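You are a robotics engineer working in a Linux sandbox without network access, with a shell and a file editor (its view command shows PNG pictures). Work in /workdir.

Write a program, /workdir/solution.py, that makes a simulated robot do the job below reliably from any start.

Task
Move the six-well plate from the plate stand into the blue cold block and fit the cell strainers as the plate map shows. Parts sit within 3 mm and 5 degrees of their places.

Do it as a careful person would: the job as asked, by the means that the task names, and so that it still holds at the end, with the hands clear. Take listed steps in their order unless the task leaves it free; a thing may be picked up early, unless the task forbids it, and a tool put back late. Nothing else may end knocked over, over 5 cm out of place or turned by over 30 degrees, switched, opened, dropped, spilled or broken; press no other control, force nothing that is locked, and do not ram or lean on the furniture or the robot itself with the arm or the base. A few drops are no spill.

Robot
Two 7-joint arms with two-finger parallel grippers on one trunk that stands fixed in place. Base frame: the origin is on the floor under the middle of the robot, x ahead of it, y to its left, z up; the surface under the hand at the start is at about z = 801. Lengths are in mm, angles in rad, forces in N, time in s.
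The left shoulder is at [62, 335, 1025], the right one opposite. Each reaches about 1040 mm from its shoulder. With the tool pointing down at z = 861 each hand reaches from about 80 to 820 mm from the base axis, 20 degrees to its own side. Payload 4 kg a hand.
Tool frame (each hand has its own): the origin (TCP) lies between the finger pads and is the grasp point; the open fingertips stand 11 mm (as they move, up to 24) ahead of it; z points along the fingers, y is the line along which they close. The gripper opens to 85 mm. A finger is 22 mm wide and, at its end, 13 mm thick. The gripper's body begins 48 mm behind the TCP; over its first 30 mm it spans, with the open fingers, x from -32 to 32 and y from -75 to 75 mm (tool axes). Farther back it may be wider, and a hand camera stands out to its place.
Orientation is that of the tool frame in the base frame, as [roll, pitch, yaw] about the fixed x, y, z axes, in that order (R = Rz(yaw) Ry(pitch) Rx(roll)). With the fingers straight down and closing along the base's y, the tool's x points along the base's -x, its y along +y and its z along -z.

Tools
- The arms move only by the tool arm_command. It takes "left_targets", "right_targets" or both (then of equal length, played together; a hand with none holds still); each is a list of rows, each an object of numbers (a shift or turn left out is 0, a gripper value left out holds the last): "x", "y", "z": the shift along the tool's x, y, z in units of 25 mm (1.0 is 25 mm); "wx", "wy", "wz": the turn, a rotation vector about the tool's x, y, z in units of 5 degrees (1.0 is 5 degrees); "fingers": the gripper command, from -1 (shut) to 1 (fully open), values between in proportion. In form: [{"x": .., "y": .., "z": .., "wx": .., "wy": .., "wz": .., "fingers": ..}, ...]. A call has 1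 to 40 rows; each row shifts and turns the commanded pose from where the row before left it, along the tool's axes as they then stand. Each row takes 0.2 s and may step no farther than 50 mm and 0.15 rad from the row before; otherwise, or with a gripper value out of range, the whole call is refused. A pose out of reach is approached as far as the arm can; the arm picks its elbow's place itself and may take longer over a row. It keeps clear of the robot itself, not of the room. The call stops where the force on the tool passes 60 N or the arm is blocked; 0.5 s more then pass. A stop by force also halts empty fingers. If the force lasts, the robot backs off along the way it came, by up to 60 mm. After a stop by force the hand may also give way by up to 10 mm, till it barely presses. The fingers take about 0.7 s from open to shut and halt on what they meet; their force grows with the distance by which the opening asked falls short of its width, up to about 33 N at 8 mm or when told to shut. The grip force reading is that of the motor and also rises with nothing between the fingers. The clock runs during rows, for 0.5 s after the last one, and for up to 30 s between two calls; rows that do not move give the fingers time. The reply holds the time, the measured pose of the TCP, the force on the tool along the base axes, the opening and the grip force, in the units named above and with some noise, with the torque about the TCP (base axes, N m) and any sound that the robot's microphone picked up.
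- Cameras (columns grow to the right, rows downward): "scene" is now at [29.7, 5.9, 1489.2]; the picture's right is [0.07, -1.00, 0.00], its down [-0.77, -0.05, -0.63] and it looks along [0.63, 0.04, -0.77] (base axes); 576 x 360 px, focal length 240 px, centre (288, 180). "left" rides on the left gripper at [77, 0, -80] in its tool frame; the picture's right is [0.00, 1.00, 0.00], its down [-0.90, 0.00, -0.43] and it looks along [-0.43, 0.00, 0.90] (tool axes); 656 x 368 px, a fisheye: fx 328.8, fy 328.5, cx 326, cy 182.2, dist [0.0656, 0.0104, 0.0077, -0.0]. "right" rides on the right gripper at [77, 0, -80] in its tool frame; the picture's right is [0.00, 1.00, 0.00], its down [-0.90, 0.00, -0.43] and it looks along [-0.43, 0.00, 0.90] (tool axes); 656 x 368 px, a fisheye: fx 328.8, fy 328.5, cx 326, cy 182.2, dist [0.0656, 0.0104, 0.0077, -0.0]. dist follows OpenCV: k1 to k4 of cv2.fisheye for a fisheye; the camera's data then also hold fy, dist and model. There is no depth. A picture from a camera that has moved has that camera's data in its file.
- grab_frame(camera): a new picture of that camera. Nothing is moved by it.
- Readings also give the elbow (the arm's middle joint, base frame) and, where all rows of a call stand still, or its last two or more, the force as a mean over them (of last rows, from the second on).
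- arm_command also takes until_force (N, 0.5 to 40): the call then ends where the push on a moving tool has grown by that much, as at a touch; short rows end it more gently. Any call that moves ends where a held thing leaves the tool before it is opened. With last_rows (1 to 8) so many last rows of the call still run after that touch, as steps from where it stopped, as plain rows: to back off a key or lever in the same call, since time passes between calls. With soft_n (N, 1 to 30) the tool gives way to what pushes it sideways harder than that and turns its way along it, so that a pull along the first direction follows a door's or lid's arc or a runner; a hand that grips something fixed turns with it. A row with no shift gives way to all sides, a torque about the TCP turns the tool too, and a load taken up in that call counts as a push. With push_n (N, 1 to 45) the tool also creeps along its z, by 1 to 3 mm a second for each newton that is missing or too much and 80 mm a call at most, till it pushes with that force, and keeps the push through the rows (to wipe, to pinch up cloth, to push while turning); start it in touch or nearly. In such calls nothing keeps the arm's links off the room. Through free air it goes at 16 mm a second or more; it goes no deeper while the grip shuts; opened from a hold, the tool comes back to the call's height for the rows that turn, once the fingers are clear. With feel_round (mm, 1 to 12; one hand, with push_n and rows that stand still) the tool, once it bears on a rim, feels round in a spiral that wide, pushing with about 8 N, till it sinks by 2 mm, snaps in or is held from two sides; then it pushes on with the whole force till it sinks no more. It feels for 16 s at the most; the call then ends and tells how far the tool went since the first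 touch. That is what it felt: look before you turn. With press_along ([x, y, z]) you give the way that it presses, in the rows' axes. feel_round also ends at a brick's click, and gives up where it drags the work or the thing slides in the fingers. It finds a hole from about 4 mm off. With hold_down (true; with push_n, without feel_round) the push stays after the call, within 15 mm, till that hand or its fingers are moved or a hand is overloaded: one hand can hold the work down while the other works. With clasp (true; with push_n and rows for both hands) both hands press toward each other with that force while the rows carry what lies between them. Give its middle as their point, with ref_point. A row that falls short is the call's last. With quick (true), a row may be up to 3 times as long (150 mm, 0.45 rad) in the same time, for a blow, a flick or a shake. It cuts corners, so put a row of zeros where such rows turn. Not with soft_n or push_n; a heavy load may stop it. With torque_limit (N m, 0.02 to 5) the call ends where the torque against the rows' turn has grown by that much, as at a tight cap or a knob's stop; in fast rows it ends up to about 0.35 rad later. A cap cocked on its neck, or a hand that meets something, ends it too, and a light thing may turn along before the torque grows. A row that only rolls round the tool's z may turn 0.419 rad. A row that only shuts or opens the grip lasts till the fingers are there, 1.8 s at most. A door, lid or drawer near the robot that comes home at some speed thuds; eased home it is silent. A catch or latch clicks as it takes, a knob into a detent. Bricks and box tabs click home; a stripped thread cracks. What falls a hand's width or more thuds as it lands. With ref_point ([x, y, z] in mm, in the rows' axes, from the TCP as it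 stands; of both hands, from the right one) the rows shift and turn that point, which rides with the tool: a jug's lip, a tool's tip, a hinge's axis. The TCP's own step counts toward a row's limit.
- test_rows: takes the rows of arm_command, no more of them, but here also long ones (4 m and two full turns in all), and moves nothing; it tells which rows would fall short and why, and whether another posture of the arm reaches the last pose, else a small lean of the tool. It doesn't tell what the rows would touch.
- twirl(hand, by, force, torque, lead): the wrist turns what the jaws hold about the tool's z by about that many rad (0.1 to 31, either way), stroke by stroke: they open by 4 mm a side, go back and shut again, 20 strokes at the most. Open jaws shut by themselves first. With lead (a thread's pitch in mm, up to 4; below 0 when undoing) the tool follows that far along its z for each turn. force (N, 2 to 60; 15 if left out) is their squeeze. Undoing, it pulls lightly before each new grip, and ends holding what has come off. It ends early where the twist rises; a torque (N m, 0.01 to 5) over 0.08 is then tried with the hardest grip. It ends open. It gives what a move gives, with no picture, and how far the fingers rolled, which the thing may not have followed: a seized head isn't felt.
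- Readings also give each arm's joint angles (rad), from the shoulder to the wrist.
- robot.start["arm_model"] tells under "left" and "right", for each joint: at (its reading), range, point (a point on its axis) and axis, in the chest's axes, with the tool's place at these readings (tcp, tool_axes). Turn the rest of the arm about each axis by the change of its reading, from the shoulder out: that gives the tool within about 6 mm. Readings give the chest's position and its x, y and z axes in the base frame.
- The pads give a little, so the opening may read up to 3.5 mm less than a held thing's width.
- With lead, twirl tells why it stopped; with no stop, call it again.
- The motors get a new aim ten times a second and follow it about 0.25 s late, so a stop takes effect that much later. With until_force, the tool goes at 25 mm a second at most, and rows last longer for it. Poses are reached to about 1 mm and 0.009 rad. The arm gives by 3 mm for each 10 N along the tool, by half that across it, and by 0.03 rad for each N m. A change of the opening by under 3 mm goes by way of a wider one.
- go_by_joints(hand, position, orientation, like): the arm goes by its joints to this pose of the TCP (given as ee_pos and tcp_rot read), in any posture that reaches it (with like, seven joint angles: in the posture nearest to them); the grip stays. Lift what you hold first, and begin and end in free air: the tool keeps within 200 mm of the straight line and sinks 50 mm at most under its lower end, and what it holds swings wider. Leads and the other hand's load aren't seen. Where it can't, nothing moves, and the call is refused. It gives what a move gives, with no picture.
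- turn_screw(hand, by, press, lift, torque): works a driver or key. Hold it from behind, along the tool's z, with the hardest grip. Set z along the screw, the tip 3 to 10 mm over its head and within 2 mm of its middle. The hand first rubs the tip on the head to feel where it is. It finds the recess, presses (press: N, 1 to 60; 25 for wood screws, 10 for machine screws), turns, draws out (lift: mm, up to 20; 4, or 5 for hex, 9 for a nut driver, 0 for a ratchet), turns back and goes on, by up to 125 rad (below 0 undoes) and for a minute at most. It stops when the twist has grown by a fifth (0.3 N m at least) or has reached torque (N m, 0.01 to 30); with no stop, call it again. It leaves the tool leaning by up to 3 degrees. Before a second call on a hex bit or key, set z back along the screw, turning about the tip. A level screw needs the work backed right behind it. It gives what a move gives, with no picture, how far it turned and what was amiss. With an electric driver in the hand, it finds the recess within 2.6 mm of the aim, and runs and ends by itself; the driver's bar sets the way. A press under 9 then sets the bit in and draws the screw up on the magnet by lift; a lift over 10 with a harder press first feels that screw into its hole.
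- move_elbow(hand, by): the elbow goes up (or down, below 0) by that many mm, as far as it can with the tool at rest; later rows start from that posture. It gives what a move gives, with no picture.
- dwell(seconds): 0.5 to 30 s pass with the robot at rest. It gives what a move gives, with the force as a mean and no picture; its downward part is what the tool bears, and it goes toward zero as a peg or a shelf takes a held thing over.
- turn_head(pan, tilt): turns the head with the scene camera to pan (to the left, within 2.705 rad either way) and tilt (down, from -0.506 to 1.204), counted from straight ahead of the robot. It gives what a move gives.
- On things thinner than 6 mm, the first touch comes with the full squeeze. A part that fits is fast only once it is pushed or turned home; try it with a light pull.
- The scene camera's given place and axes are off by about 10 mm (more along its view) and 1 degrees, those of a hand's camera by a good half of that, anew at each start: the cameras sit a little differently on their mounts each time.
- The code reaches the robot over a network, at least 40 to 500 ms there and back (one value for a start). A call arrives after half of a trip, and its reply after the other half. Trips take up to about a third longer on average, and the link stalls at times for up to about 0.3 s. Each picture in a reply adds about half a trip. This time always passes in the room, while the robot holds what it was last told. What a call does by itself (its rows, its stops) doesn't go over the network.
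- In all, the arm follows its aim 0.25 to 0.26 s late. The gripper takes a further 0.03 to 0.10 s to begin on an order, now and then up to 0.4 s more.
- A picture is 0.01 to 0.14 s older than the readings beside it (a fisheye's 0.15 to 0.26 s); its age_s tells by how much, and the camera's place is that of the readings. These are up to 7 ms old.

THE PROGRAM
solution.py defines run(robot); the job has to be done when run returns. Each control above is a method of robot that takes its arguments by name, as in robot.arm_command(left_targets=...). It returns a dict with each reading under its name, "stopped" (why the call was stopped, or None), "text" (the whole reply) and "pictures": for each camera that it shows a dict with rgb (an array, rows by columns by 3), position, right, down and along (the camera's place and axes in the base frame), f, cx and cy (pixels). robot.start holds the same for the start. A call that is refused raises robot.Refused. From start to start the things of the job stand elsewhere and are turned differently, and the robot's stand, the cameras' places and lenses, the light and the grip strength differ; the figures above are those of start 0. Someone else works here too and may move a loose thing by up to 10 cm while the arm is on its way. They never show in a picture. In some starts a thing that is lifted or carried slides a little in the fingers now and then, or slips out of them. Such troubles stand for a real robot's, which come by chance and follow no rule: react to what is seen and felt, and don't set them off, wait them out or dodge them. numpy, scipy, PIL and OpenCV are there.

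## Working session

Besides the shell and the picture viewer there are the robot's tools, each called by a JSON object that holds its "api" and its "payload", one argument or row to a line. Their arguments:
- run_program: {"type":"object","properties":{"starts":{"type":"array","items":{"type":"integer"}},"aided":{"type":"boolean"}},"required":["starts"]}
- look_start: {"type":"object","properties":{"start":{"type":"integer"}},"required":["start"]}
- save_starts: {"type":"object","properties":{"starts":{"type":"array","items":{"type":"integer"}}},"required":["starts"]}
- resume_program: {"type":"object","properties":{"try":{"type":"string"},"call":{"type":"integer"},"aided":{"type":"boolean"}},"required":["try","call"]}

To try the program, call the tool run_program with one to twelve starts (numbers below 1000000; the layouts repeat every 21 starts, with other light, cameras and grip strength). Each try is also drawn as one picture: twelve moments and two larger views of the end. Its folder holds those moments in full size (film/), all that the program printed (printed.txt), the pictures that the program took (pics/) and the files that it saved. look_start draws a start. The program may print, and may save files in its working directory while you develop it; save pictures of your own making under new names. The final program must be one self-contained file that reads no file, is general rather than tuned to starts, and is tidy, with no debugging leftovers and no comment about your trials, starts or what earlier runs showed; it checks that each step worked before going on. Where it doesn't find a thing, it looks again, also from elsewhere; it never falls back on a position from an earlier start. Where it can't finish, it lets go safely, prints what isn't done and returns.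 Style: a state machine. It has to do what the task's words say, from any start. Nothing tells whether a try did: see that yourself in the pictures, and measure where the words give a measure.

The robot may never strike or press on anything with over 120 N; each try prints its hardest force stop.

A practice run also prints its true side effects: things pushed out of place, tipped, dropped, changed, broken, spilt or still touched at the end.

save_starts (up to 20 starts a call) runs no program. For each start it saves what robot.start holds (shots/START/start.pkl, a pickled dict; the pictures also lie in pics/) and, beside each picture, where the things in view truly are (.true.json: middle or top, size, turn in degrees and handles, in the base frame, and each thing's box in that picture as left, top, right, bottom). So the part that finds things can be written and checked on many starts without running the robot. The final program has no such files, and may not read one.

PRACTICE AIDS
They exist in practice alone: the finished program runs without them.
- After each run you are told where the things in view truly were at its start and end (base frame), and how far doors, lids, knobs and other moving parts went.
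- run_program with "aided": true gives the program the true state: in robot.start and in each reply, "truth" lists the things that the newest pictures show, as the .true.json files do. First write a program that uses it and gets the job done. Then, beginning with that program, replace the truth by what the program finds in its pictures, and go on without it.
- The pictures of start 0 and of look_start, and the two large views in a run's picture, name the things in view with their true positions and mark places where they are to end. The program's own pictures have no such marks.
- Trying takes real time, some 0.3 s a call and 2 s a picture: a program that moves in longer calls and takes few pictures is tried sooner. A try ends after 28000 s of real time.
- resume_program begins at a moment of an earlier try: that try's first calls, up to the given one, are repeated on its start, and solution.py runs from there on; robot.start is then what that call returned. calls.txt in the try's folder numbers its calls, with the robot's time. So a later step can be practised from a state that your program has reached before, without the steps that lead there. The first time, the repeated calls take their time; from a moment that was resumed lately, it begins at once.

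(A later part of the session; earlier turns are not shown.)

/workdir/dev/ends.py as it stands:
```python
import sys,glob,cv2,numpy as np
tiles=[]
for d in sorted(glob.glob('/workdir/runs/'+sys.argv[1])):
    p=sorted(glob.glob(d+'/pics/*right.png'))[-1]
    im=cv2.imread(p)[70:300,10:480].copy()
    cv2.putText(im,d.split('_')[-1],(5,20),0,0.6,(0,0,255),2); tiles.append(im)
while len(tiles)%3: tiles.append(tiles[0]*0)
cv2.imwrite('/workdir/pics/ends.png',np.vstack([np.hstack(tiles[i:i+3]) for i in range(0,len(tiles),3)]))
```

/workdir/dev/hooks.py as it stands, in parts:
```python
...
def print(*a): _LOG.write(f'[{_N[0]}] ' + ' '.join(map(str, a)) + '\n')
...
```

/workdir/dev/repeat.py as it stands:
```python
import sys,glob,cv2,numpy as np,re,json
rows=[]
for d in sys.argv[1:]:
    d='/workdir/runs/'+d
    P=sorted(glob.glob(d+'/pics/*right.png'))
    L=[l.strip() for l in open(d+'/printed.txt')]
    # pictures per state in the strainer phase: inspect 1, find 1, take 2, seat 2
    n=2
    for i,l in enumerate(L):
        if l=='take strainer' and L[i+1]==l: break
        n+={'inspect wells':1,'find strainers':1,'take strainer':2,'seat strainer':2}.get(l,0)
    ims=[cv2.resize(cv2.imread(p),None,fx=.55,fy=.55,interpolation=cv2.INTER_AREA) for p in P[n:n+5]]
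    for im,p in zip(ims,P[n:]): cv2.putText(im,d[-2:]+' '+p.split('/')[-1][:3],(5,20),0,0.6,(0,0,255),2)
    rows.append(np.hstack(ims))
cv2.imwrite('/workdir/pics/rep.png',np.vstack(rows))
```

View /workdir/pics/rep.png

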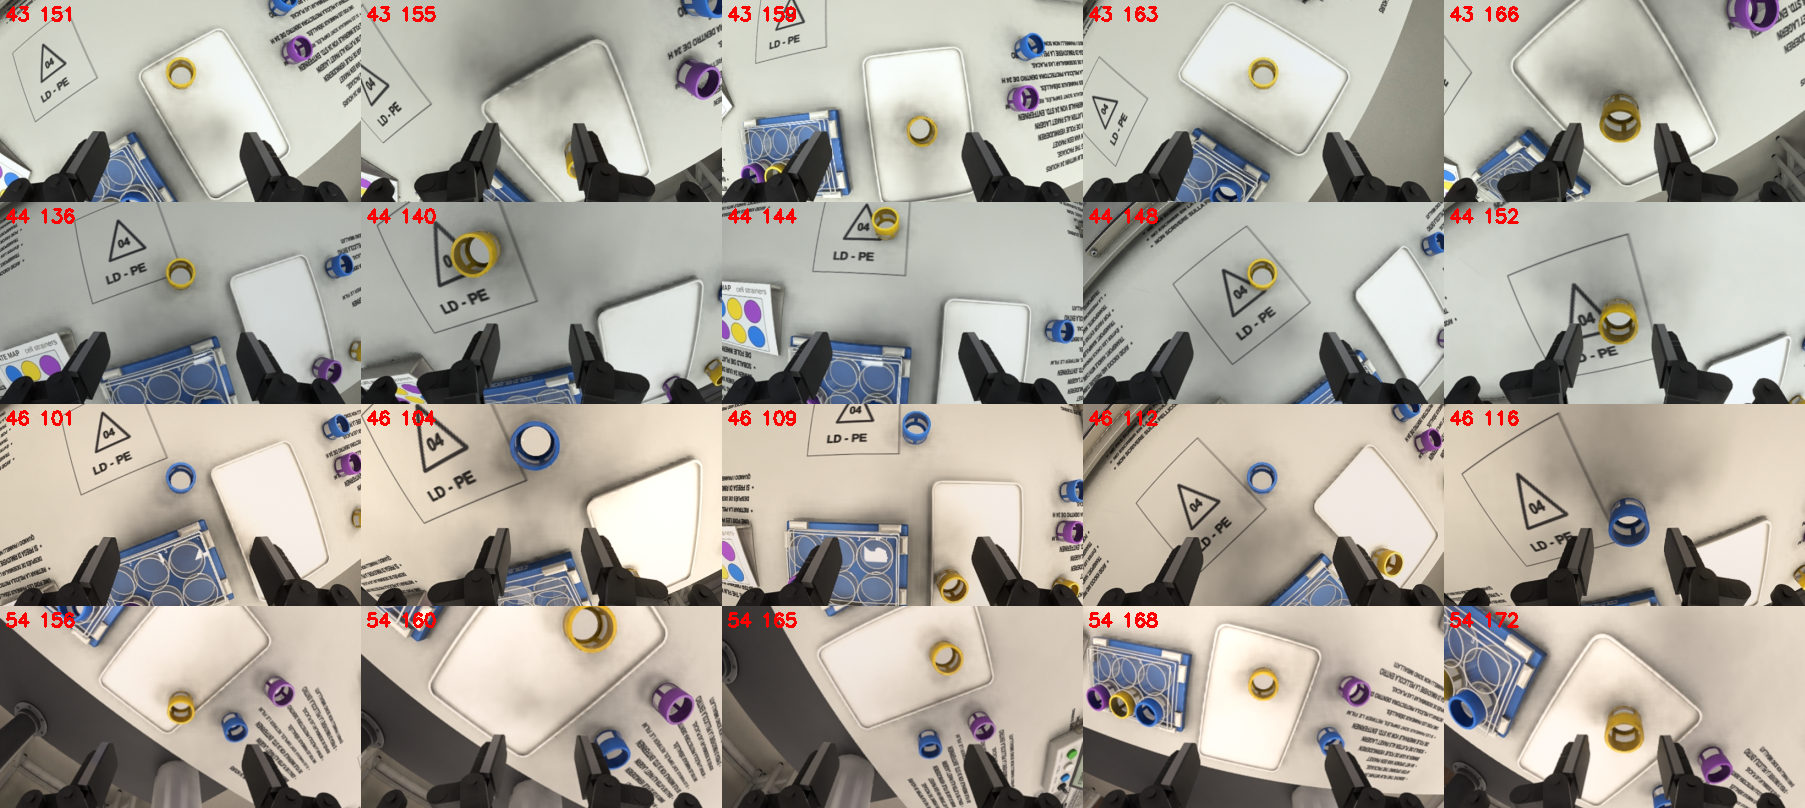

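{"api": "run_program", "payload": {
  "starts": [55,56,57,58,59,60,61,62,70,1013,20240,303519]
}}

```text
start 55: the program ran to its end; ended at 321 s after 213 calls; force stops 0; side effects: none; picture: runs/021_start55/film.png
truly, at the start (base frame, mm): six-well plate with thermometer strip middle [793.0, 260.0, 1059.0], turned -90.0 degrees; cell strainer middle [359.0, -100.0, 818.0], turned 14.0 degrees; cell strainer middle [266.0, -87.0, 818.0], turned -171.0 degrees; cell strainer middle [233.0, -219.0, 814.0], turned -155.0 degrees; cell strainer middle [388.0, -210.0, 814.0], turned -166.0 degrees; cell strainer middle [290.0, -217.0, 814.0], turned 3.0 degrees; cell strainer middle [416.0, 60.0, 814.0], turned -95.0 degrees; cold block middle [310.0, 60.0, 811.0], turned -90.0 degrees; strainer tray middle [320.0, -100.0, 804.0], turned -93.0 degrees; print head lever middle [700.0, -108.0, 994.0], turned to -0.0 degrees (shut 0.0, open 85.0); plate map middle [304.0, 255.0, 816.0], turned -80.0 degrees
truly, at the end (base frame, mm): six-well plate with thermometer strip middle [310.0, 59.0, 825.0], turned -90.0 degrees; cell strainer middle [329.0, 98.0, 833.0], turned 21.0 degrees; cell strainer middle [290.0, 21.0, 833.0], turned 138.0 degrees; cell strainer middle [330.0, 58.0, 833.0], turned 170.0 degrees; cell strainer middle [290.0, 59.0, 833.0], turned 95.0 degrees; cell strainer middle [329.0, 20.0, 833.0], turned -69.0 degrees; cell strainer middle [291.0, 99.0, 833.0], turned -142.0 degrees; cold block middle [310.0, 60.0, 811.0], turned -90.0 degrees; strainer tray middle [320.0, -100.0, 804.0], turned -93.0 degrees; plate map middle [304.0, 255.0, 816.0], turned -80.0 degrees; emergency stop button middle [525.0,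 481.0, 897.0], slid to 0.0 (shut 0.0, open 6.0)
truly, parts that move: print head lever turns from 0 (shut) to 85 (open) degrees: -0 at the start, -0 to -0 on the way, -0 at the end; labeller power switch turns from 0 (shut) to 60 (open) degrees: 60 at the start, 60 to 60 on the way, 60 at the end; reset button slides from 0 (shut) to 4 (open) mm: -0 at the start, -0 to -0 on the way, -0 at the end; feed button slides from 0 (shut) to 4 (open) mm: -0 at the start, -0 to -0 on the way, -0 at the end; apply button slides from 0 (shut) to 4 (open) mm: -0 at the start, -0 to -0 on the way, -0 at the end; printer cover turns from 0 (shut) to 165 (open) degrees: -0 at the start, -0 to -0 on the way, -0 at the end; ribbon supply knob turns from 0 (shut) to 360 (open) degrees: 0 at the start, 0 to 0 on the way, 0 at the end; emergency stop button slides from 0 (shut) to 6 (open) mm: 0 at the start, 0 to 0 on the way, 0 at the end
get ready
find block
read map
A1 blue, A2 yellow, A3 purple, B1 purple, B2 yellow, B3 blue
find plate
take plate
carry plate
the plate is not in the fingers as it should be
recover
find plate
take plate
carry plate
seat plate
check plate
inspect wells
find strainers
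take strainer
seat strainer
inspect wells
take strainer
seat strainer
inspect wells
take strainer
seat strainer
inspect wells
take strainer
seat strainer
inspect wells
take strainer
seat strainer
inspect wells
take strainer
seat strainer
inspect wells
finish
The plate sits in the cold block, with its strainers as the map shows.

start 56: the program ran to its end; ended at 336 s after 185 calls; force stops 0; side effects: none; picture: runs/021_start56/film.png
truly, at the start (base frame, mm): six-well plate with thermometer strip middle [843.0, 210.0, 1059.0], turned -90.0 degrees; cell strainer middle [497.0, -273.0, 814.0], turned 112.0 degrees; cell strainer middle [386.0, -273.0, 814.0], turned -128.0 degrees; cell strainer middle [467.0, -7.0, 814.0], turned 60.0 degrees; cell strainer middle [380.0, -135.0, 818.0], turned 135.0 degrees; cell strainer middle [497.0, -72.0, 814.0], turned 120.0 degrees; cell strainer middle [356.0, -195.0, 818.0], turned -176.0 degrees; cold block middle [360.0, 10.0, 811.0], turned -90.0 degrees; strainer tray middle [379.0, -160.0, 804.0], turned -90.0 degrees; plate map middle [458.0, 202.0, 816.0], turned -88.0 degrees
truly, at the end (base frame, mm): six-well plate with thermometer strip middle [360.0, 10.0, 825.0], turned -90.0 degrees; cell strainer middle [379.0, 48.0, 833.0], turned 149.0 degrees; cell strainer middle [341.0, -29.0, 833.0], turned -138.0 degrees; cell strainer middle [339.0, 9.0, 833.0], turned -55.0 degrees; cell strainer middle [379.0, 11.0, 833.0], turned 103.0 degrees; cell strainer middle [340.0, 48.0, 833.0], turned 89.0 degrees; cell strainer middle [380.0, -29.0, 833.0], turned 114.0 degrees; cold block middle [360.0, 10.0, 811.0], turned -90.0 degrees; strainer tray middle [379.0, -160.0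, 804.0], turned -90.0 degrees; plate map middle [458.0, 202.0, 816.0], turned -88.0 degrees; emergency stop button middle [575.0, 431.0, 897.0], slid to 0.0 (shut 0.0, open 6.0)
truly, parts that move: labeller power switch turns from 0 (shut) to 60 (open) degrees: 60 at the start, 60 to 60 on the way, 60 at the end; reset button slides from 0 (shut) to 4 (open) mm: -0 at the start, -0 to -0 on the way, -0 at the end; feed button slides from 0 (shut) to 4 (open) mm: -0 at the start, -0 to -0 on the way, -0 at the end; apply button slides from 0 (shut) to 4 (open) mm: -0 at the start, -0 to -0 on the way, -0 at the end; printer cover turns from 0 (shut) to 165 (open) degrees: -0 at the start, -0 to -0 on the way, -0 at the end; emergency stop button slides from 0 (shut) to 6 (open) mm: 0 at the start, 0 to 0 on the way, 0 at the end; plate stand nest slides from 0 (shut) to 25 (open) mm: -0 at the start, -0 to -0 on the way, -0 at the end; height clamp lever turns from 0 (shut) to 80 (open) degrees: 0 at the start, 0 to 0 on the way, 0 at the end
get ready
find block
read map
A1 blue, A2 yellow, A3 purple, B1 purple, B2 yellow, B3 blue
find plate
take plate
carry plate
seat plate
check plate
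inspect wells
find strainers
take strainer
seat strainer
inspect wells
take strainer
seat strainer
inspect wells
take strainer
seat strainer
inspect wells
take strainer
seat strainer
inspect wells
take strainer
seat strainer
inspect wells
take strainer
seat strainer
inspect wells
finish
The plate sits in the cold block, with its strainers as the map shows.

start 57: the program ran to its end; ended at 299 s after 195 calls; force stops 0; side effects: none; picture: runs/021_start57/film.png
truly, at the start (base frame, mm): six-well plate with thermometer strip middle [695.0, 356.0, 1059.0], turned -45.0 degrees; cell strainer middle [518.0, 33.0, 814.0], turned 88.0 degrees; cell strainer middle [686.0, -350.0, 814.0], turned 164.0 degrees; cell strainer middle [797.0, -320.0, 814.0], turned 155.0 degrees; cell strainer middle [623.0, -76.0, 814.0], turned -163.0 degrees; cell strainer middle [559.0, -45.0, 814.0], turned 139.0 degrees; cell strainer middle [473.0, -232.0, 814.0], turned -128.0 degrees; emergency stop button middle [350.0, 322.0, 897.0], slid to 0.0 (shut 0.0, open 6.0); plate map middle [364.0, 36.0, 816.0], turned -31.0 degrees; cold block middle [495.0, -127.0, 811.0], turned -45.0 degrees
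truly, at the end (base frame, mm): six-well plate with thermometer strip middle [495.0, -128.0, 825.0], turned -45.0 degrees; cell strainer middle [509.0, -170.0, 833.0], turned 90.0 degrees; cell strainer middle [481.0, -87.0, 833.0], turned -101.0 degrees; cell strainer middle [509.0, -114.0, 833.0], turned -161.0 degrees; cell strainer middle [481.0, -141.0, 833.0], turned 149.0 degrees; cell strainer middle [453.0, -115.0, 833.0], turned 153.0 degrees; cell strainer middle [535.0, -142.0, 833.0], turned -157.0 degrees; cold block middle [495.0, -127.0, 811.0], turned -45.0 degrees; strainer tray middle [629.0, -234.0, 804.0], turned -45.0 degrees; plate map middle [364.0, 36.0, 816.0], turned -31.0 degrees; emergency stop button middle [350.0, 322.0, 897.0], slid to 0.0 (shut 0.0, open 6.0); height clamp lever middle [663.0, 400.0, 978.0], turned to 0.0 degrees (shut 0.0, open 80.0); plate stand nest middle [694.0, 355.0, 1018.0], slid to -0.0 (shut 0.0, open 25.0)
truly, parts that move: emergency stop button slides from 0 (shut) to 6 (open) mm: 0 at the start, 0 to 0 on the way, 0 at the end; plate stand nest slides from 0 (shut) to 25 (open) mm: -0 at the start, -0 to -0 on the way, -0 at the end; plate stand column slides from 0 (shut) to 10 (open) mm: 0 at the start, 0 to 0 on the way, -0 at the end; front foot clamp lever turns from 0 (shut) to 80 (open) degrees: 0 at the start, 0 to 0 on the way, 0 at the end; height clamp lever turns from 0 (shut) to 80 (open) degrees: 0 at the start, 0 to 0 on the way, 0 at the end; applicator swing arm turns from 0 (shut) to 104 (open) degrees: -0 at the start, -0 to -0 on the way, -0 at the end; print head lever turns from 0 (shut) to 85 (open) degrees: -0 at the start, -0 to -0 on the way, -0 at the end; applicator pad slides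 from 0 (shut) to 90 (open) mm: 0 at the start, 0 to 0 on the way, 0 at the end
get ready
find block
read map
A1 blue, A2 yellow, A3 purple, B1 purple, B2 yellow, B3 blue
find plate
take plate
carry plate
seat plate
check plate
inspect wells
find strainers
take strainer
seat strainer
inspect wells
take strainer
seat strainer
inspect wells
take strainer
seat strainer
inspect wells
take strainer
seat strainer
inspect wells
take strainer
take strainer
take strainer
seat strainer
inspect wells
take strainer
seat strainer
inspect wells
finish
The plate sits in the cold block, with its strainers as the map shows.

start 58: the program ran to its end; ended at 327 s after 198 calls; force stops 0; side effects: none; picture: runs/021_start58/film.png
truly, at the start (base frame, mm): six-well plate with thermometer strip middle [695.0, 356.0, 1059.0], turned -45.0 degrees; cell strainer middle [693.0, -396.0, 814.0], turned 52.0 degrees; cell strainer middle [712.0, -313.0, 814.0], turned -92.0 degrees; cell strainer middle [614.0, -75.0, 814.0], turned -4.0 degrees; cell strainer middle [632.0, -184.0, 818.0], turned 107.0 degrees; cell strainer middle [775.0, -246.0, 814.0], turned -86.0 degrees; cell strainer middle [594.0, -356.0, 814.0], turned -117.0 degrees; emergency stop button middle [349.0, 322.0, 897.0], slid to 0.0 (shut 0.0, open 6.0); plate map middle [327.0, -3.0, 816.0], turned -49.0 degrees
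truly, at the end (base frame, mm): six-well plate with thermometer strip middle [495.0, -127.0, 825.0], turned -45.0 degrees; cell strainer middle [509.0, -168.0, 833.0], turned 102.0 degrees; cell strainer middle [481.0, -86.0, 833.0], turned 2.0 degrees; cell strainer middle [482.0, -140.0, 833.0], turned -58.0 degrees; cell strainer middle [508.0, -113.0, 833.0], turned 137.0 degrees; cell strainer middle [536.0, -140.0, 833.0], turned -93.0 degrees; cell strainer middle [454.0, -113.0, 833.0], turned -69.0 degrees; cold block middle [495.0, -127.0, 811.0], turned -45.0 degrees; strainer tray middle [629.0, -234.0, 804.0], turned -45.0 degrees; plate map middle [327.0, -3.0, 816.0], turned -49.0 degrees; emergency stop button middle [349.0, 322.0, 897.0], slid to 0.0 (shut 0.0, open 6.0); height clamp lever middle [662.0, 401.0, 978.0], turned to 0.0 degrees (shut 0.0, open 80.0); plate stand nest middle [694.0, 355.0, 1018.0], slid to -0.0 (shut 0.0, open 25.0)
truly, parts that move: emergency stop button slides from 0 (shut) to 6 (open) mm: 0 at the start, 0 to 0 on the way, 0 at the end; plate stand nest slides from 0 (shut) to 25 (open) mm: -0 at the start, -0 to -0 on the way, -0 at the end; height clamp lever turns from 0 (shut) to 80 (open) degrees: 0 at the start, 0 to 0 on the way, 0 at the end; plate stand column slides from 0 (shut) to 10 (open) mm: 0 at the start, 0 to 0 on the way, 0 at the end; front foot clamp lever turns from 0 (shut) to 80 (open) degrees: 0 at the start, 0 to 0 on the way, 0 at the end; applicator swing arm turns from 0 (shut) to 104 (open) degrees: -0 at the start, -0 to -0 on the way, -0 at the end; print head lever turns from 0 (shut) to 85 (open) degrees: -0 at the start, -0 to -0 on the way, -0 at the end; applicator pad slides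 from 0 (shut) to 90 (open) mm: 0 at the start, 0 to 0 on the way, 0 at the end
get ready
find block
read map
A1 blue, A2 yellow, A3 purple, B1 purple, B2 yellow, B3 blue
find plate
take plate
carry plate
seat plate
check plate
inspect wells
find strainers
take strainer
seat strainer
inspect wells
take strainer
take strainer
take strainer
seat strainer
inspect wells
take strainer
seat strainer
inspect wells
take strainer
seat strainer
inspect wells
take strainer
seat strainer
inspect wells
take strainer
seat strainer
inspect wells
finish
The plate sits in the cold block, with its strainers as the map shows.

start 59: the program ran to its end; ended at 292 s after 197 calls; force stops 0; side effects: none; picture: runs/021_start59/film.png
truly, at the start (base frame, mm): six-well plate with thermometer strip middle [695.0, 427.0, 1059.0], turned -45.0 degrees; cell strainer middle [689.0, -265.0, 814.0], turned -103.0 degrees; cell strainer middle [754.0, -236.0, 814.0], turned 0.0 degrees; cell strainer middle [651.0, -98.0, 818.0], turned -45.0 degrees; cell strainer middle [651.0, -25.0, 814.0], turned -155.0 degrees; cell strainer middle [636.0, -158.0, 818.0], turned -71.0 degrees; cell strainer middle [499.0, 121.0, 814.0], turned -87.0 degrees; emergency stop button middle [350.0, 393.0, 897.0], slid to 0.0 (shut 0.0, open 6.0); plate map middle [384.0, 81.0, 816.0], turned -30.0 degrees; cold block middle [495.0, -57.0, 811.0], turned -45.0 degrees
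truly, at the end (base frame, mm): six-well plate with thermometer strip middle [496.0, -57.0, 825.0], turned -45.0 degrees; cell strainer middle [482.0, -16.0, 833.0], turned -16.0 degrees; cell strainer middle [509.0, -98.0, 833.0], turned 37.0 degrees; cell strainer middle [510.0, -43.0, 833.0], turned -22.0 degrees; cell strainer middle [481.0, -71.0, 833.0], turned -70.0 degrees; cell strainer middle [454.0, -43.0, 833.0], turned -42.0 degrees; cell strainer middle [538.0, -71.0, 833.0], turned -133.0 degrees; cold block middle [495.0, -57.0, 811.0], turned -45.0 degrees; emergency stop button middle [350.0, 393.0, 897.0], slid to 0.0 (shut 0.0, open 6.0); strainer tray middle [629.0, -163.0, 804.0], turned -45.0 degrees; plate map middle [384.0, 81.0, 816.0], turned -30.0 degrees; height clamp lever middle [663.0, 471.0, 978.0], turned to 0.0 degrees (shut 0.0, open 80.0); plate stand nest middle [694.0, 426.0, 1018.0], slid to -0.0 (shut 0.0, open 25.0)
truly, parts that move: emergency stop button slides from 0 (shut) to 6 (open) mm: 0 at the start, 0 to 0 on the way, 0 at the end; plate stand nest slides from 0 (shut) to 25 (open) mm: -0 at the start, -0 to -0 on the way, -0 at the end; plate stand column slides from 0 (shut) to 10 (open) mm: 0 at the start, 0 to 0 on the way, 0 at the end; front foot clamp lever turns from 0 (shut) to 80 (open) degrees: 0 at the start, 0 to 0 on the way, 0 at the end; height clamp lever turns from 0 (shut) to 80 (open) degrees: 0 at the start, 0 to 0 on the way, 0 at the end; applicator swing arm turns from 0 (shut) to 104 (open) degrees: -0 at the start, -0 to -0 on the way, -0 at the end; print head lever turns from 0 (shut) to 85 (open) degrees: -0 at the start, -0 to -0 on the way, -0 at the end; applicator pad slides from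 0 (shut) to 90 (open) mm: 0 at the start, 0 to 0 on the way, 0 at the end
get ready
find block
read map
A1 blue, A2 yellow, A3 purple, B1 purple, B2 yellow, B3 blue
find plate
take plate
carry plate
seat plate
check plate
inspect wells
find strainers
take strainer
seat strainer
inspect wells
take strainer
take strainer
take strainer
seat strainer
inspect wells
take strainer
seat strainer
inspect wells
take strainer
seat strainer
inspect wells
take strainer
seat strainer
inspect wells
take strainer
seat strainer
inspect wells
finish
The plate sits in the cold block, with its strainers as the map shows.

start 60: the program ran to its end; ended at 266 s after 189 calls; force stops 0; side effects: none; picture: runs/021_start60/film.png
truly, at the start (base frame, mm): six-well plate with thermometer strip middle [730.0, 391.0, 1059.0], turned -45.0 degrees; cell strainer middle [731.0, -317.0, 814.0], turned 170.0 degrees; cell strainer middle [651.0, -340.0, 814.0], turned 149.0 degrees; cell strainer middle [639.0, -16.0, 814.0], turned 62.0 degrees; cell strainer middle [721.0, -137.0, 818.0], turned 82.0 degrees; cell strainer middle [615.0, -282.0, 814.0], turned 133.0 degrees; cell strainer middle [653.0, -85.0, 814.0], turned 70.0 degrees; emergency stop button middle [385.0, 358.0, 897.0], slid to 0.0 (shut 0.0, open 6.0)
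truly, at the end (base frame, mm): six-well plate with thermometer strip middle [531.0, -92.0, 825.0], turned -45.0 degrees; cell strainer middle [517.0, -51.0, 833.0], turned -103.0 degrees; cell strainer middle [546.0, -134.0, 833.0], turned -180.0 degrees; cell strainer middle [517.0, -106.0, 833.0], turned 41.0 degrees; cell strainer middle [545.0, -78.0, 833.0], turned 111.0 degrees; cell strainer middle [573.0, -106.0, 833.0], turned 128.0 degrees; cell strainer middle [490.0, -78.0, 833.0], turned 92.0 degrees; cold block middle [530.0, -92.0, 811.0], turned -45.0 degrees; plate map middle [550.0, 56.0, 816.0], turned -46.0 degrees; emergency stop button middle [385.0, 358.0, 897.0], slid to 0.0 (shut 0.0, open 6.0); strainer tray middle [684.0, -196.0, 804.0], turned -45.0 degrees; height clamp lever middle [698.0, 436.0, 978.0], turned to 0.0 degrees (shut 0.0, open 80.0)
truly, parts that move: emergency stop button slides from 0 (shut) to 6 (open) mm: 0 at the start, 0 to 0 on the way, 0 at the end; plate stand nest slides from 0 (shut) to 25 (open) mm: -0 at the start, -0 to -0 on the way, -0 at the end; height clamp lever turns from 0 (shut) to 80 (open) degrees: 0 at the start, 0 to 0 on the way, 0 at the end; plate stand column slides from 0 (shut) to 10 (open) mm: 0 at the start, 0 to 0 on the way, 0 at the end; front foot clamp lever turns from 0 (shut) to 80 (open) degrees: 0 at the start, 0 to 0 on the way, 0 at the end; print head lever turns from 0 (shut) to 85 (open) degrees: -0 at the start, -0 to -0 on the way, -0 at the end; applicator swing arm turns from 0 (shut) to 104 (open) degrees: -0 at the start, -0 to -0 on the way, -0 at the end; applicator pad slides from 0 (shut) to 90 (open) mm: 0 at the start, 0 to 0 on the way, 0 at the end
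get ready
find block
read map
A1 blue, A2 yellow, A3 purple, B1 purple, B2 yellow, B3 blue
find plate
take plate
carry plate
seat plate
check plate
inspect wells
find strainers
take strainer
seat strainer
inspect wells
take strainer
seat strainer
inspect wells
take strainer
seat strainer
inspect wells
take strainer
seat strainer
inspect wells
take strainer
seat strainer
inspect wells
take strainer
seat strainer
inspect wells
finish
The plate sits in the cold block, with its strainers as the map shows.

start 61: the program ran to its end; ended at 337 s after 195 calls; force stops 0; side effects: none; picture: runs/021_start61/film.png
truly, at the start (base frame, mm): six-well plate with thermometer strip middle [793.0, 260.0, 1059.0], turned -90.0 degrees; cell strainer middle [442.0, -120.0, 814.0], turned -144.0 degrees; cell strainer middle [418.0, -225.0, 814.0], turned -20.0 degrees; cell strainer middle [340.0, -108.0, 818.0], turned -65.0 degrees; cell strainer middle [268.0, -223.0, 814.0], turned -57.0 degrees; cell strainer middle [363.0, -254.0, 814.0], turned 13.0 degrees; cell strainer middle [265.0, -79.0, 818.0], turned 11.0 degrees; cold block middle [310.0, 60.0, 811.0], turned -90.0 degrees; strainer tray middle [310.0, -106.0, 804.0], turned -89.0 degrees; print head lever middle [700.0, -108.0, 994.0], turned to -0.0 degrees (shut 0.0, open 85.0)
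truly, at the end (base frame, mm): six-well plate with thermometer strip middle [311.0, 60.0, 825.0], turned -90.0 degrees; cell strainer middle [292.0, 21.0, 833.0], turned -164.0 degrees; cell strainer middle [331.0, 99.0, 833.0], turned 7.0 degrees; cell strainer middle [291.0, 59.0, 833.0], turned -179.0 degrees; cell strainer middle [330.0, 59.0, 833.0], turned -85.0 degrees; cell strainer middle [331.0, 21.0, 833.0], turned -48.0 degrees; cell strainer middle [292.0, 98.0, 833.0], turned -36.0 degrees; cold block middle [310.0, 60.0, 811.0], turned -90.0 degrees; strainer tray middle [310.0, -106.0, 804.0], turned -89.0 degrees; plate map middle [273.0, 267.0, 816.0], turned -86.0 degrees; emergency stop button middle [525.0, 481.0, 897.0], slid to 0.0 (shut 0.0, open 6.0)
truly, parts that move: print head lever turns from 0 (shut) to 85 (open) degrees: -0 at the start, -0 to -0 on the way, -0 at the end; labeller power switch turns from 0 (shut) to 60 (open) degrees: 60 at the start, 60 to 60 on the way, 60 at the end; reset button slides from 0 (shut) to 4 (open) mm: -0 at the start, -0 to -0 on the way, -0 at the end; feed button slides from 0 (shut) to 4 (open) mm: -0 at the start, -0 to -0 on the way, -0 at the end; apply button slides from 0 (shut) to 4 (open) mm: -0 at the start, -0 to -0 on the way, -0 at the end; printer cover turns from 0 (shut) to 165 (open) degrees: -0 at the start, -0 to -0 on the way, -0 at the end; ribbon supply knob turns from 0 (shut) to 360 (open) degrees: 0 at the start, 0 to 0 on the way, 0 at the end; emergency stop button slides from 0 (shut) to 6 (open) mm: 0 at the start, 0 to 0 on the way, 0 at the end
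get ready
find block
read map
A1 blue, A2 yellow, A3 purple, B1 purple, B2 yellow, B3 blue
find plate
take plate
carry plate
seat plate
check plate
inspect wells
find strainers
take strainer
take strainer
take strainer
seat strainer
inspect wells
take strainer
seat strainer
inspect wells
take strainer
seat strainer
inspect wells
take strainer
seat strainer
inspect wells
take strainer
seat strainer
inspect wells
take strainer
seat strainer
inspect wells
finish
The plate sits in the cold block, with its strainers as the map shows.

start 62: the program ran to its end; ended at 359 s after 193 calls; force stops 0; side effects: none; picture: runs/021_start62/film.png
truly, at the start (base frame, mm): six-well plate with thermometer strip middle [695.0, 427.0, 1059.0], turned -45.0 degrees; cell strainer middle [617.0, -135.0, 818.0], turned 139.0 degrees; cell strainer middle [641.0, -276.0, 814.0], turned -57.0 degrees; cell strainer middle [570.0, 23.0, 814.0], turned -163.0 degrees; cell strainer middle [624.0, -4.0, 814.0], turned -51.0 degrees; cell strainer middle [761.0, -193.0, 814.0], turned -65.0 degrees; cell strainer middle [506.0, 99.0, 814.0], turned 6.0 degrees; emergency stop button middle [349.0, 393.0, 897.0], slid to 0.0 (shut 0.0, open 6.0); plate map middle [336.0, 94.0, 816.0], turned -50.0 degrees; cold block middle [495.0, -56.0, 811.0], turned -45.0 degrees
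truly, at the end (base frame, mm): six-well plate with thermometer strip middle [495.0, -57.0, 825.0], turned -45.0 degrees; cell strainer middle [509.0, -97.0, 833.0], turned 148.0 degrees; cell strainer middle [482.0, -15.0, 833.0], turned 27.0 degrees; cell strainer middle [482.0, -71.0, 833.0], turned 125.0 degrees; cell strainer middle [508.0, -43.0, 833.0], turned -36.0 degrees; cell strainer middle [536.0, -70.0, 833.0], turned -76.0 degrees; cell strainer middle [453.0, -43.0, 833.0], turned 6.0 degrees; cold block middle [495.0, -56.0, 811.0], turned -45.0 degrees; emergency stop button middle [349.0, 393.0, 897.0], slid to 0.0 (shut 0.0, open 6.0); strainer tray middle [630.0, -147.0, 804.0], turned -50.0 degrees; plate map middle [336.0, 94.0, 816.0], turned -50.0 degrees; height clamp lever middle [662.0, 471.0, 978.0], turned to 0.0 degrees (shut 0.0, open 80.0); plate stand nest middle [694.0, 426.0, 1018.0], slid to -0.0 (shut 0.0, open 25.0)
truly, parts that move: emergency stop button slides from 0 (shut) to 6 (open) mm: 0 at the start, 0 to 0 on the way, 0 at the end; plate stand nest slides from 0 (shut) to 25 (open) mm: -0 at the start, -0 to -0 on the way, -0 at the end; height clamp lever turns from 0 (shut) to 80 (open) degrees: 0 at the start, 0 to 0 on the way, 0 at the end; plate stand column slides from 0 (shut) to 10 (open) mm: 0 at the start, 0 to 0 on the way, -0 at the end; front foot clamp lever turns from 0 (shut) to 80 (open) degrees: 0 at the start, 0 to 0 on the way, 0 at the end; applicator swing arm turns from 0 (shut) to 104 (open) degrees: -0 at the start, -0 to -0 on the way, -0 at the end; print head lever turns from 0 (shut) to 85 (open) degrees: -0 at the start, -0 to -0 on the way, -0 at the end; applicator pad slides from 0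 (shut) to 90 (open) mm: 0 at the start, 0 to 0 on the way, 0 at the end
get ready
find block
read map
A1 blue, A2 yellow, A3 purple, B1 purple, B2 yellow, B3 blue
find plate
take plate
carry plate
seat plate
check plate
inspect wells
find strainers
take strainer
seat strainer
inspect wells
take strainer
seat strainer
inspect wells
take strainer
seat strainer
inspect wells
take strainer
seat strainer
inspect wells
take strainer
seat strainer
inspect wells
take strainer
seat strainer
inspect wells
finish
The plate sits in the cold block, with its strainers as the map shows.

start 70: the program ran to its end; ended at 277 s after 189 calls; force stops 0; side effects: none; picture: runs/021_start70/film.png
truly, at the start (base frame, mm): six-well plate with thermometer strip middle [793.0, 260.0, 1059.0], turned -90.0 degrees; cell strainer middle [447.0, -97.0, 814.0], turned -54.0 degrees; cell strainer middle [265.0, -74.0, 818.0], turned 83.0 degrees; cell strainer middle [371.0, -141.0, 818.0], turned 26.0 degrees; cell strainer middle [290.0, -236.0, 814.0], turned -62.0 degrees; cell strainer middle [377.0, -284.0, 814.0], turned -62.0 degrees; cell strainer middle [428.0, -21.0, 814.0], turned -25.0 degrees; strainer tray middle [329.0, -110.0, 804.0], turned -90.0 degrees; plate map middle [303.0, 282.0, 816.0], turned -91.0 degrees; print head lever middle [700.0, -108.0, 994.0], turned to -0.0 degrees (shut 0.0, open 85.0); cold block middle [310.0, 60.0, 811.0], turned -90.0 degrees
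truly, at the end (base frame, mm): six-well plate with thermometer strip middle [310.0, 59.0, 825.0], turned -90.0 degrees; cell strainer middle [329.0, 98.0, 833.0], turned -40.0 degrees; cell strainer middle [290.0, 19.0, 833.0], turned 31.0 degrees; cell strainer middle [290.0, 60.0, 833.0], turned -81.0 degrees; cell strainer middle [330.0, 59.0, 833.0], turned -85.0 degrees; cell strainer middle [329.0, 20.0, 833.0], turned -116.0 degrees; cell strainer middle [291.0, 97.0, 833.0], turned -66.0 degrees; cold block middle [310.0, 60.0, 811.0], turned -90.0 degrees; strainer tray middle [329.0, -110.0, 804.0], turned -90.0 degrees; plate map middle [303.0, 282.0, 816.0], turned -91.0 degrees; emergency stop button middle [525.0, 481.0, 897.0], slid to 0.0 (shut 0.0, open 6.0)
truly, parts that move: print head lever turns from 0 (shut) to 85 (open) degrees: -0 at the start, -0 to -0 on the way, -0 at the end; labeller power switch turns from 0 (shut) to 60 (open) degrees: 60 at the start, 60 to 60 on the way, 60 at the end; reset button slides from 0 (shut) to 4 (open) mm: -0 at the start, -0 to -0 on the way, -0 at the end; feed button slides from 0 (shut) to 4 (open) mm: -0 at the start, -0 to -0 on the way, -0 at the end; apply button slides from 0 (shut) to 4 (open) mm: -0 at the start, -0 to -0 on the way, -0 at the end; printer cover turns from 0 (shut) to 165 (open) degrees: -0 at the start, -0 to -0 on the way, -0 at the end; ribbon supply knob turns from 0 (shut) to 360 (open) degrees: 0 at the start, 0 to 0 on the way, 0 at the end; emergency stop button slides from 0 (shut) to 6 (open) mm: 0 at the start, 0 to 0 on the way, 0 at the end
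get ready
find block
read map
A1 blue, A2 yellow, A3 purple, B1 purple, B2 yellow, B3 blue
find plate
take plate
carry plate
seat plate
check plate
inspect wells
find strainers
take strainer
seat strainer
inspect wells
take strainer
seat strainer
inspect wells
take strainer
seat strainer
inspect wells
take strainer
seat strainer
inspect wells
take strainer
seat strainer
inspect wells
take strainer
seat strainer
inspect wells
finish
The plate sits in the cold block, with its strainers as the map shows.

start 1013: the program ran to its end; ended at 324 s after 190 calls; force stops 0; side effects: none; picture: runs/021_start1013/film.png
truly, at the start (base frame, mm): six-well plate with thermometer strip middle [695.0, 356.0, 1059.0], turned -45.0 degrees; cell strainer middle [531.0, -15.0, 814.0], turned 0.0 degrees; cell strainer middle [606.0, -97.0, 814.0], turned -66.0 degrees; cell strainer middle [597.0, -356.0, 814.0], turned -175.0 degrees; cell strainer middle [751.0, -331.0, 814.0], turned 170.0 degrees; cell strainer middle [574.0, -235.0, 818.0], turned 98.0 degrees; cell strainer middle [699.0, -137.0, 814.0], turned -122.0 degrees; emergency stop button middle [349.0, 322.0, 897.0], slid to 0.0 (shut 0.0, open 6.0); plate map middle [397.0, 17.0, 816.0], turned -34.0 degrees
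truly, at the end (base frame, mm): six-well plate with thermometer strip middle [495.0, -126.0, 825.0], turned -45.0 degrees; cell strainer middle [481.0, -84.0, 833.0], turned 56.0 degrees; cell strainer middle [509.0, -167.0, 833.0], turned -44.0 degrees; cell strainer middle [481.0, -140.0, 833.0], turned 166.0 degrees; cell strainer middle [510.0, -112.0, 833.0], turned -145.0 degrees; cell strainer middle [454.0, -111.0, 833.0], turned 132.0 degrees; cell strainer middle [537.0, -139.0, 833.0], turned -138.0 degrees; cold block middle [495.0, -127.0, 811.0], turned -45.0 degrees; strainer tray middle [629.0, -234.0, 804.0], turned -45.0 degrees; plate map middle [397.0, 17.0, 816.0], turned -34.0 degrees; emergency stop button middle [349.0, 322.0, 897.0], slid to 0.0 (shut 0.0, open 6.0); height clamp lever middle [662.0, 401.0, 978.0], turned to 0.0 degrees (shut 0.0, open 80.0); plate stand nest middle [694.0, 355.0, 1018.0], slid to -0.0 (shut 0.0, open 25.0)
truly, parts that move: emergency stop button slides from 0 (shut) to 6 (open) mm: 0 at the start, 0 to 0 on the way, 0 at the end; plate stand nest slides from 0 (shut) to 25 (open) mm: -0 at the start, -0 to -0 on the way, -0 at the end; height clamp lever turns from 0 (shut) to 80 (open) degrees: 0 at the start, 0 to 0 on the way, 0 at the end; plate stand column slides from 0 (shut) to 10 (open) mm: 0 at the start, 0 to 0 on the way, 0 at the end; front foot clamp lever turns from 0 (shut) to 80 (open) degrees: 0 at the start, 0 to 0 on the way, -0 at the end; applicator swing arm turns from 0 (shut) to 104 (open) degrees: -0 at the start, -0 to -0 on the way, -0 at the end; print head lever turns from 0 (shut) to 85 (open) degrees: -0 at the start, -0 to -0 on the way, -0 at the end; applicator pad slides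 from 0 (shut) to 90 (open) mm: 0 at the start, 0 to 0 on the way, 0 at the end
get ready
find block
read map
A1 blue, A2 yellow, A3 purple, B1 purple, B2 yellow, B3 blue
find plate
take plate
carry plate
seat plate
check plate
inspect wells
find strainers
take strainer
seat strainer
inspect wells
take strainer
seat strainer
inspect wells
take strainer
seat strainer
inspect wells
take strainer
seat strainer
inspect wells
take strainer
seat strainer
inspect wells
take strainer
seat strainer
inspect wells
finish
The plate sits in the cold block, with its strainers as the map shows.

start 20240: the program ran to its end; ended at 348 s after 187 calls; force stops 0; side effects: none; picture: runs/021_start20240/film.png
truly, at the start (base frame, mm): six-well plate with thermometer strip middle [695.0, 427.0, 1059.0], turned -45.0 degrees; cell strainer middle [689.0, -265.0, 814.0], turned -103.0 degrees; cell strainer middle [754.0, -236.0, 814.0], turned 0.0 degrees; cell strainer middle [651.0, -98.0, 818.0], turned -45.0 degrees; cell strainer middle [651.0, -25.0, 814.0], turned -155.0 degrees; cell strainer middle [636.0, -158.0, 818.0], turned -71.0 degrees; cell strainer middle [499.0, 121.0, 814.0], turned -87.0 degrees; emergency stop button middle [350.0, 393.0, 897.0], slid to 0.0 (shut 0.0, open 6.0); plate map middle [384.0, 81.0, 816.0], turned -30.0 degrees; cold block middle [495.0, -57.0, 811.0], turned -45.0 degrees
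truly, at the end (base frame, mm): six-well plate with thermometer strip middle [495.0, -56.0, 825.0], turned -45.0 degrees; cell strainer middle [508.0, -98.0, 833.0], turned -62.0 degrees; cell strainer middle [481.0, -15.0, 833.0], turned 82.0 degrees; cell strainer middle [508.0, -41.0, 833.0], turned -38.0 degrees; cell strainer middle [482.0, -69.0, 833.0], turned 155.0 degrees; cell strainer middle [453.0, -42.0, 833.0], turned -43.0 degrees; cell strainer middle [536.0, -68.0, 833.0], turned -133.0 degrees; cold block middle [495.0, -57.0, 811.0], turned -45.0 degrees; plate map middle [384.0, 81.0, 816.0], turned -30.0 degrees; strainer tray middle [629.0, -163.0, 804.0], turned -45.0 degrees; emergency stop button middle [350.0, 393.0, 897.0], slid to 0.0 (shut 0.0, open 6.0); height clamp lever middle [663.0, 471.0, 978.0], turned to 0.0 degrees (shut 0.0, open 80.0); plate stand nest middle [694.0, 426.0, 1018.0], slid to -0.0 (shut 0.0, open 25.0)
truly, parts that move: emergency stop button slides from 0 (shut) to 6 (open) mm: 0 at the start, 0 to 0 on the way, 0 at the end; plate stand nest slides from 0 (shut) to 25 (open) mm: -0 at the start, -0 to -0 on the way, -0 at the end; height clamp lever turns from 0 (shut) to 80 (open) degrees: 0 at the start, 0 to 0 on the way, 0 at the end; plate stand column slides from 0 (shut) to 10 (open) mm: 0 at the start, 0 to 0 on the way, 0 at the end; front foot clamp lever turns from 0 (shut) to 80 (open) degrees: 0 at the start, 0 to 0 on the way, 0 at the end; applicator swing arm turns from 0 (shut) to 104 (open) degrees: -0 at the start, -0 to -0 on the way, -0 at the end; print head lever turns from 0 (shut) to 85 (open) degrees: -0 at the start, -0 to -0 on the way, -0 at the end; applicator pad slides from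 0 (shut) to 90 (open) mm: 0 at the start, 0 to 0 on the way, 0 at the end
get ready
find block
read map
A1 blue, A2 yellow, A3 purple, B1 purple, B2 yellow, B3 blue
find plate
take plate
carry plate
seat plate
check plate
inspect wells
find strainers
take strainer
seat strainer
inspect wells
take strainer
seat strainer
inspect wells
take strainer
seat strainer
inspect wells
take strainer
seat strainer
inspect wells
take strainer
seat strainer
inspect wells
take strainer
seat strainer
inspect wells
finish
The plate sits in the cold block, with its strainers as the map shows.

start 303519: the program ran to its end; ended at 314 s after 206 calls; force stops 0; side effects: none; picture: runs/021_start303519/film.png
truly, at the start (base frame, mm): six-well plate with thermometer strip middle [695.0, 427.0, 1059.0], turned -45.0 degrees; cell strainer middle [743.0, -288.0, 814.0], turned -59.0 degrees; cell strainer middle [562.0, 67.0, 814.0], turned 70.0 degrees; cell strainer middle [792.0, -165.0, 814.0], turned -133.0 degrees; cell strainer middle [631.0, -122.0, 818.0], turned 84.0 degrees; cell strainer middle [687.0, -89.0, 818.0], turned -25.0 degrees; cell strainer middle [628.0, -224.0, 818.0], turned 93.0 degrees; emergency stop button middle [350.0, 393.0, 897.0], slid to 0.0 (shut 0.0, open 6.0); plate map middle [353.0, 40.0, 816.0], turned -34.0 degrees; cold block middle [495.0, -57.0, 811.0], turned -45.0 degrees
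truly, at the end (base frame, mm): six-well plate with thermometer strip middle [496.0, -57.0, 825.0], turned -45.0 degrees; cell strainer middle [483.0, -16.0, 833.0], turned 16.0 degrees; cell strainer middle [511.0, -99.0, 833.0], turned 77.0 degrees; cell strainer middle [511.0, -43.0, 833.0], turned -99.0 degrees; cell strainer middle [482.0, -71.0, 833.0], turned 34.0 degrees; cell strainer middle [455.0, -43.0, 833.0], turned 0.0 degrees; cell strainer middle [538.0, -70.0, 833.0], turned 81.0 degrees; cold block middle [495.0, -57.0, 811.0], turned -45.0 degrees; plate map middle [353.0, 40.0, 816.0], turned -34.0 degrees; emergency stop button middle [350.0, 393.0, 897.0], slid to 0.0 (shut 0.0, open 6.0); strainer tray middle [654.0, -151.0, 804.0], turned -46.0 degrees; height clamp lever middle [663.0, 471.0, 978.0], turned to 0.0 degrees (shut 0.0, open 80.0); plate stand nest middle [694.0, 426.0, 1018.0], slid to -0.0 (shut 0.0, open 25.0)
truly, parts that move: emergency stop button slides from 0 (shut) to 6 (open) mm: 0 at the start, 0 to 0 on the way, 0 at the end; plate stand nest slides from 0 (shut) to 25 (open) mm: -0 at the start, -0 to -0 on the way, -0 at the end; height clamp lever turns from 0 (shut) to 80 (open) degrees: 0 at the start, 0 to 0 on the way, 0 at the end; plate stand column slides from 0 (shut) to 10 (open) mm: 0 at the start, 0 to 0 on the way, -0 at the end; front foot clamp lever turns from 0 (shut) to 80 (open) degrees: 0 at the start, 0 to 0 on the way, 0 at the end; applicator swing arm turns from 0 (shut) to 104 (open) degrees: -0 at the start, -0 to -0 on the way, -0 at the end; print head lever turns from 0 (shut) to 85 (open) degrees: -0 at the start, -0 to -0 on the way, -0 at the end; applicator pad slides from 0 (shut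) to 90 (open) mm: 0 at the start, 0 to 0 on the way, 0 at the end
get ready
find block
read map
A1 blue, A2 yellow, A3 purple, B1 purple, B2 yellow, B3 blue
find plate
take plate
carry plate
seat plate
check plate
inspect wells
find strainers
take strainer
seat strainer
inspect wells
take strainer
seat strainer
inspect wells
take strainer
seat strainer
inspect wells
take strainer
take strainer
take strainer
seat strainer
inspect wells
take strainer
seat strainer
inspect wells
take strainer
seat strainer
inspect wells
finish
The plate sits in the cold block, with its strainers as the map shows.
```

```bash
cd /workdir && sed -i 's/\[70:300,10:480\]/[30:260,10:480]/' dev/ends.py && python dev/ends.py '021_*' && python dev/repeat.py 021_start57 021_start58 021_start59 021_start61 021_start303519 && python - <<'E'
import glob,cv2,numpy as np
P=sorted(glob.glob('/workdir/runs/021_start55/pics/*left.png'))
print([p[-12:-9] for p in P])
ims=[cv2.resize(cv2.imread(p),None,fx=.7,fy=.7,interpolation=cv2.INTER_AREA) for p in P[7:16]]
for im,p in zip(ims,P[7:]): cv2.putText(im,p.split('/')[-1][:3],(5,20),0,0.6,(0,0,255),2)
cv2.imwrite('/workdir/pics/z55.png',np.vstack([np.hstack(ims[i:i+3]) for i in (0,3,6)]))
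E
```

```text
['000', '008', '013', '017', '020', '025', '029', '034', '038', '045', '053', '057', '061', '064', '072', '077', '080', '089']
```

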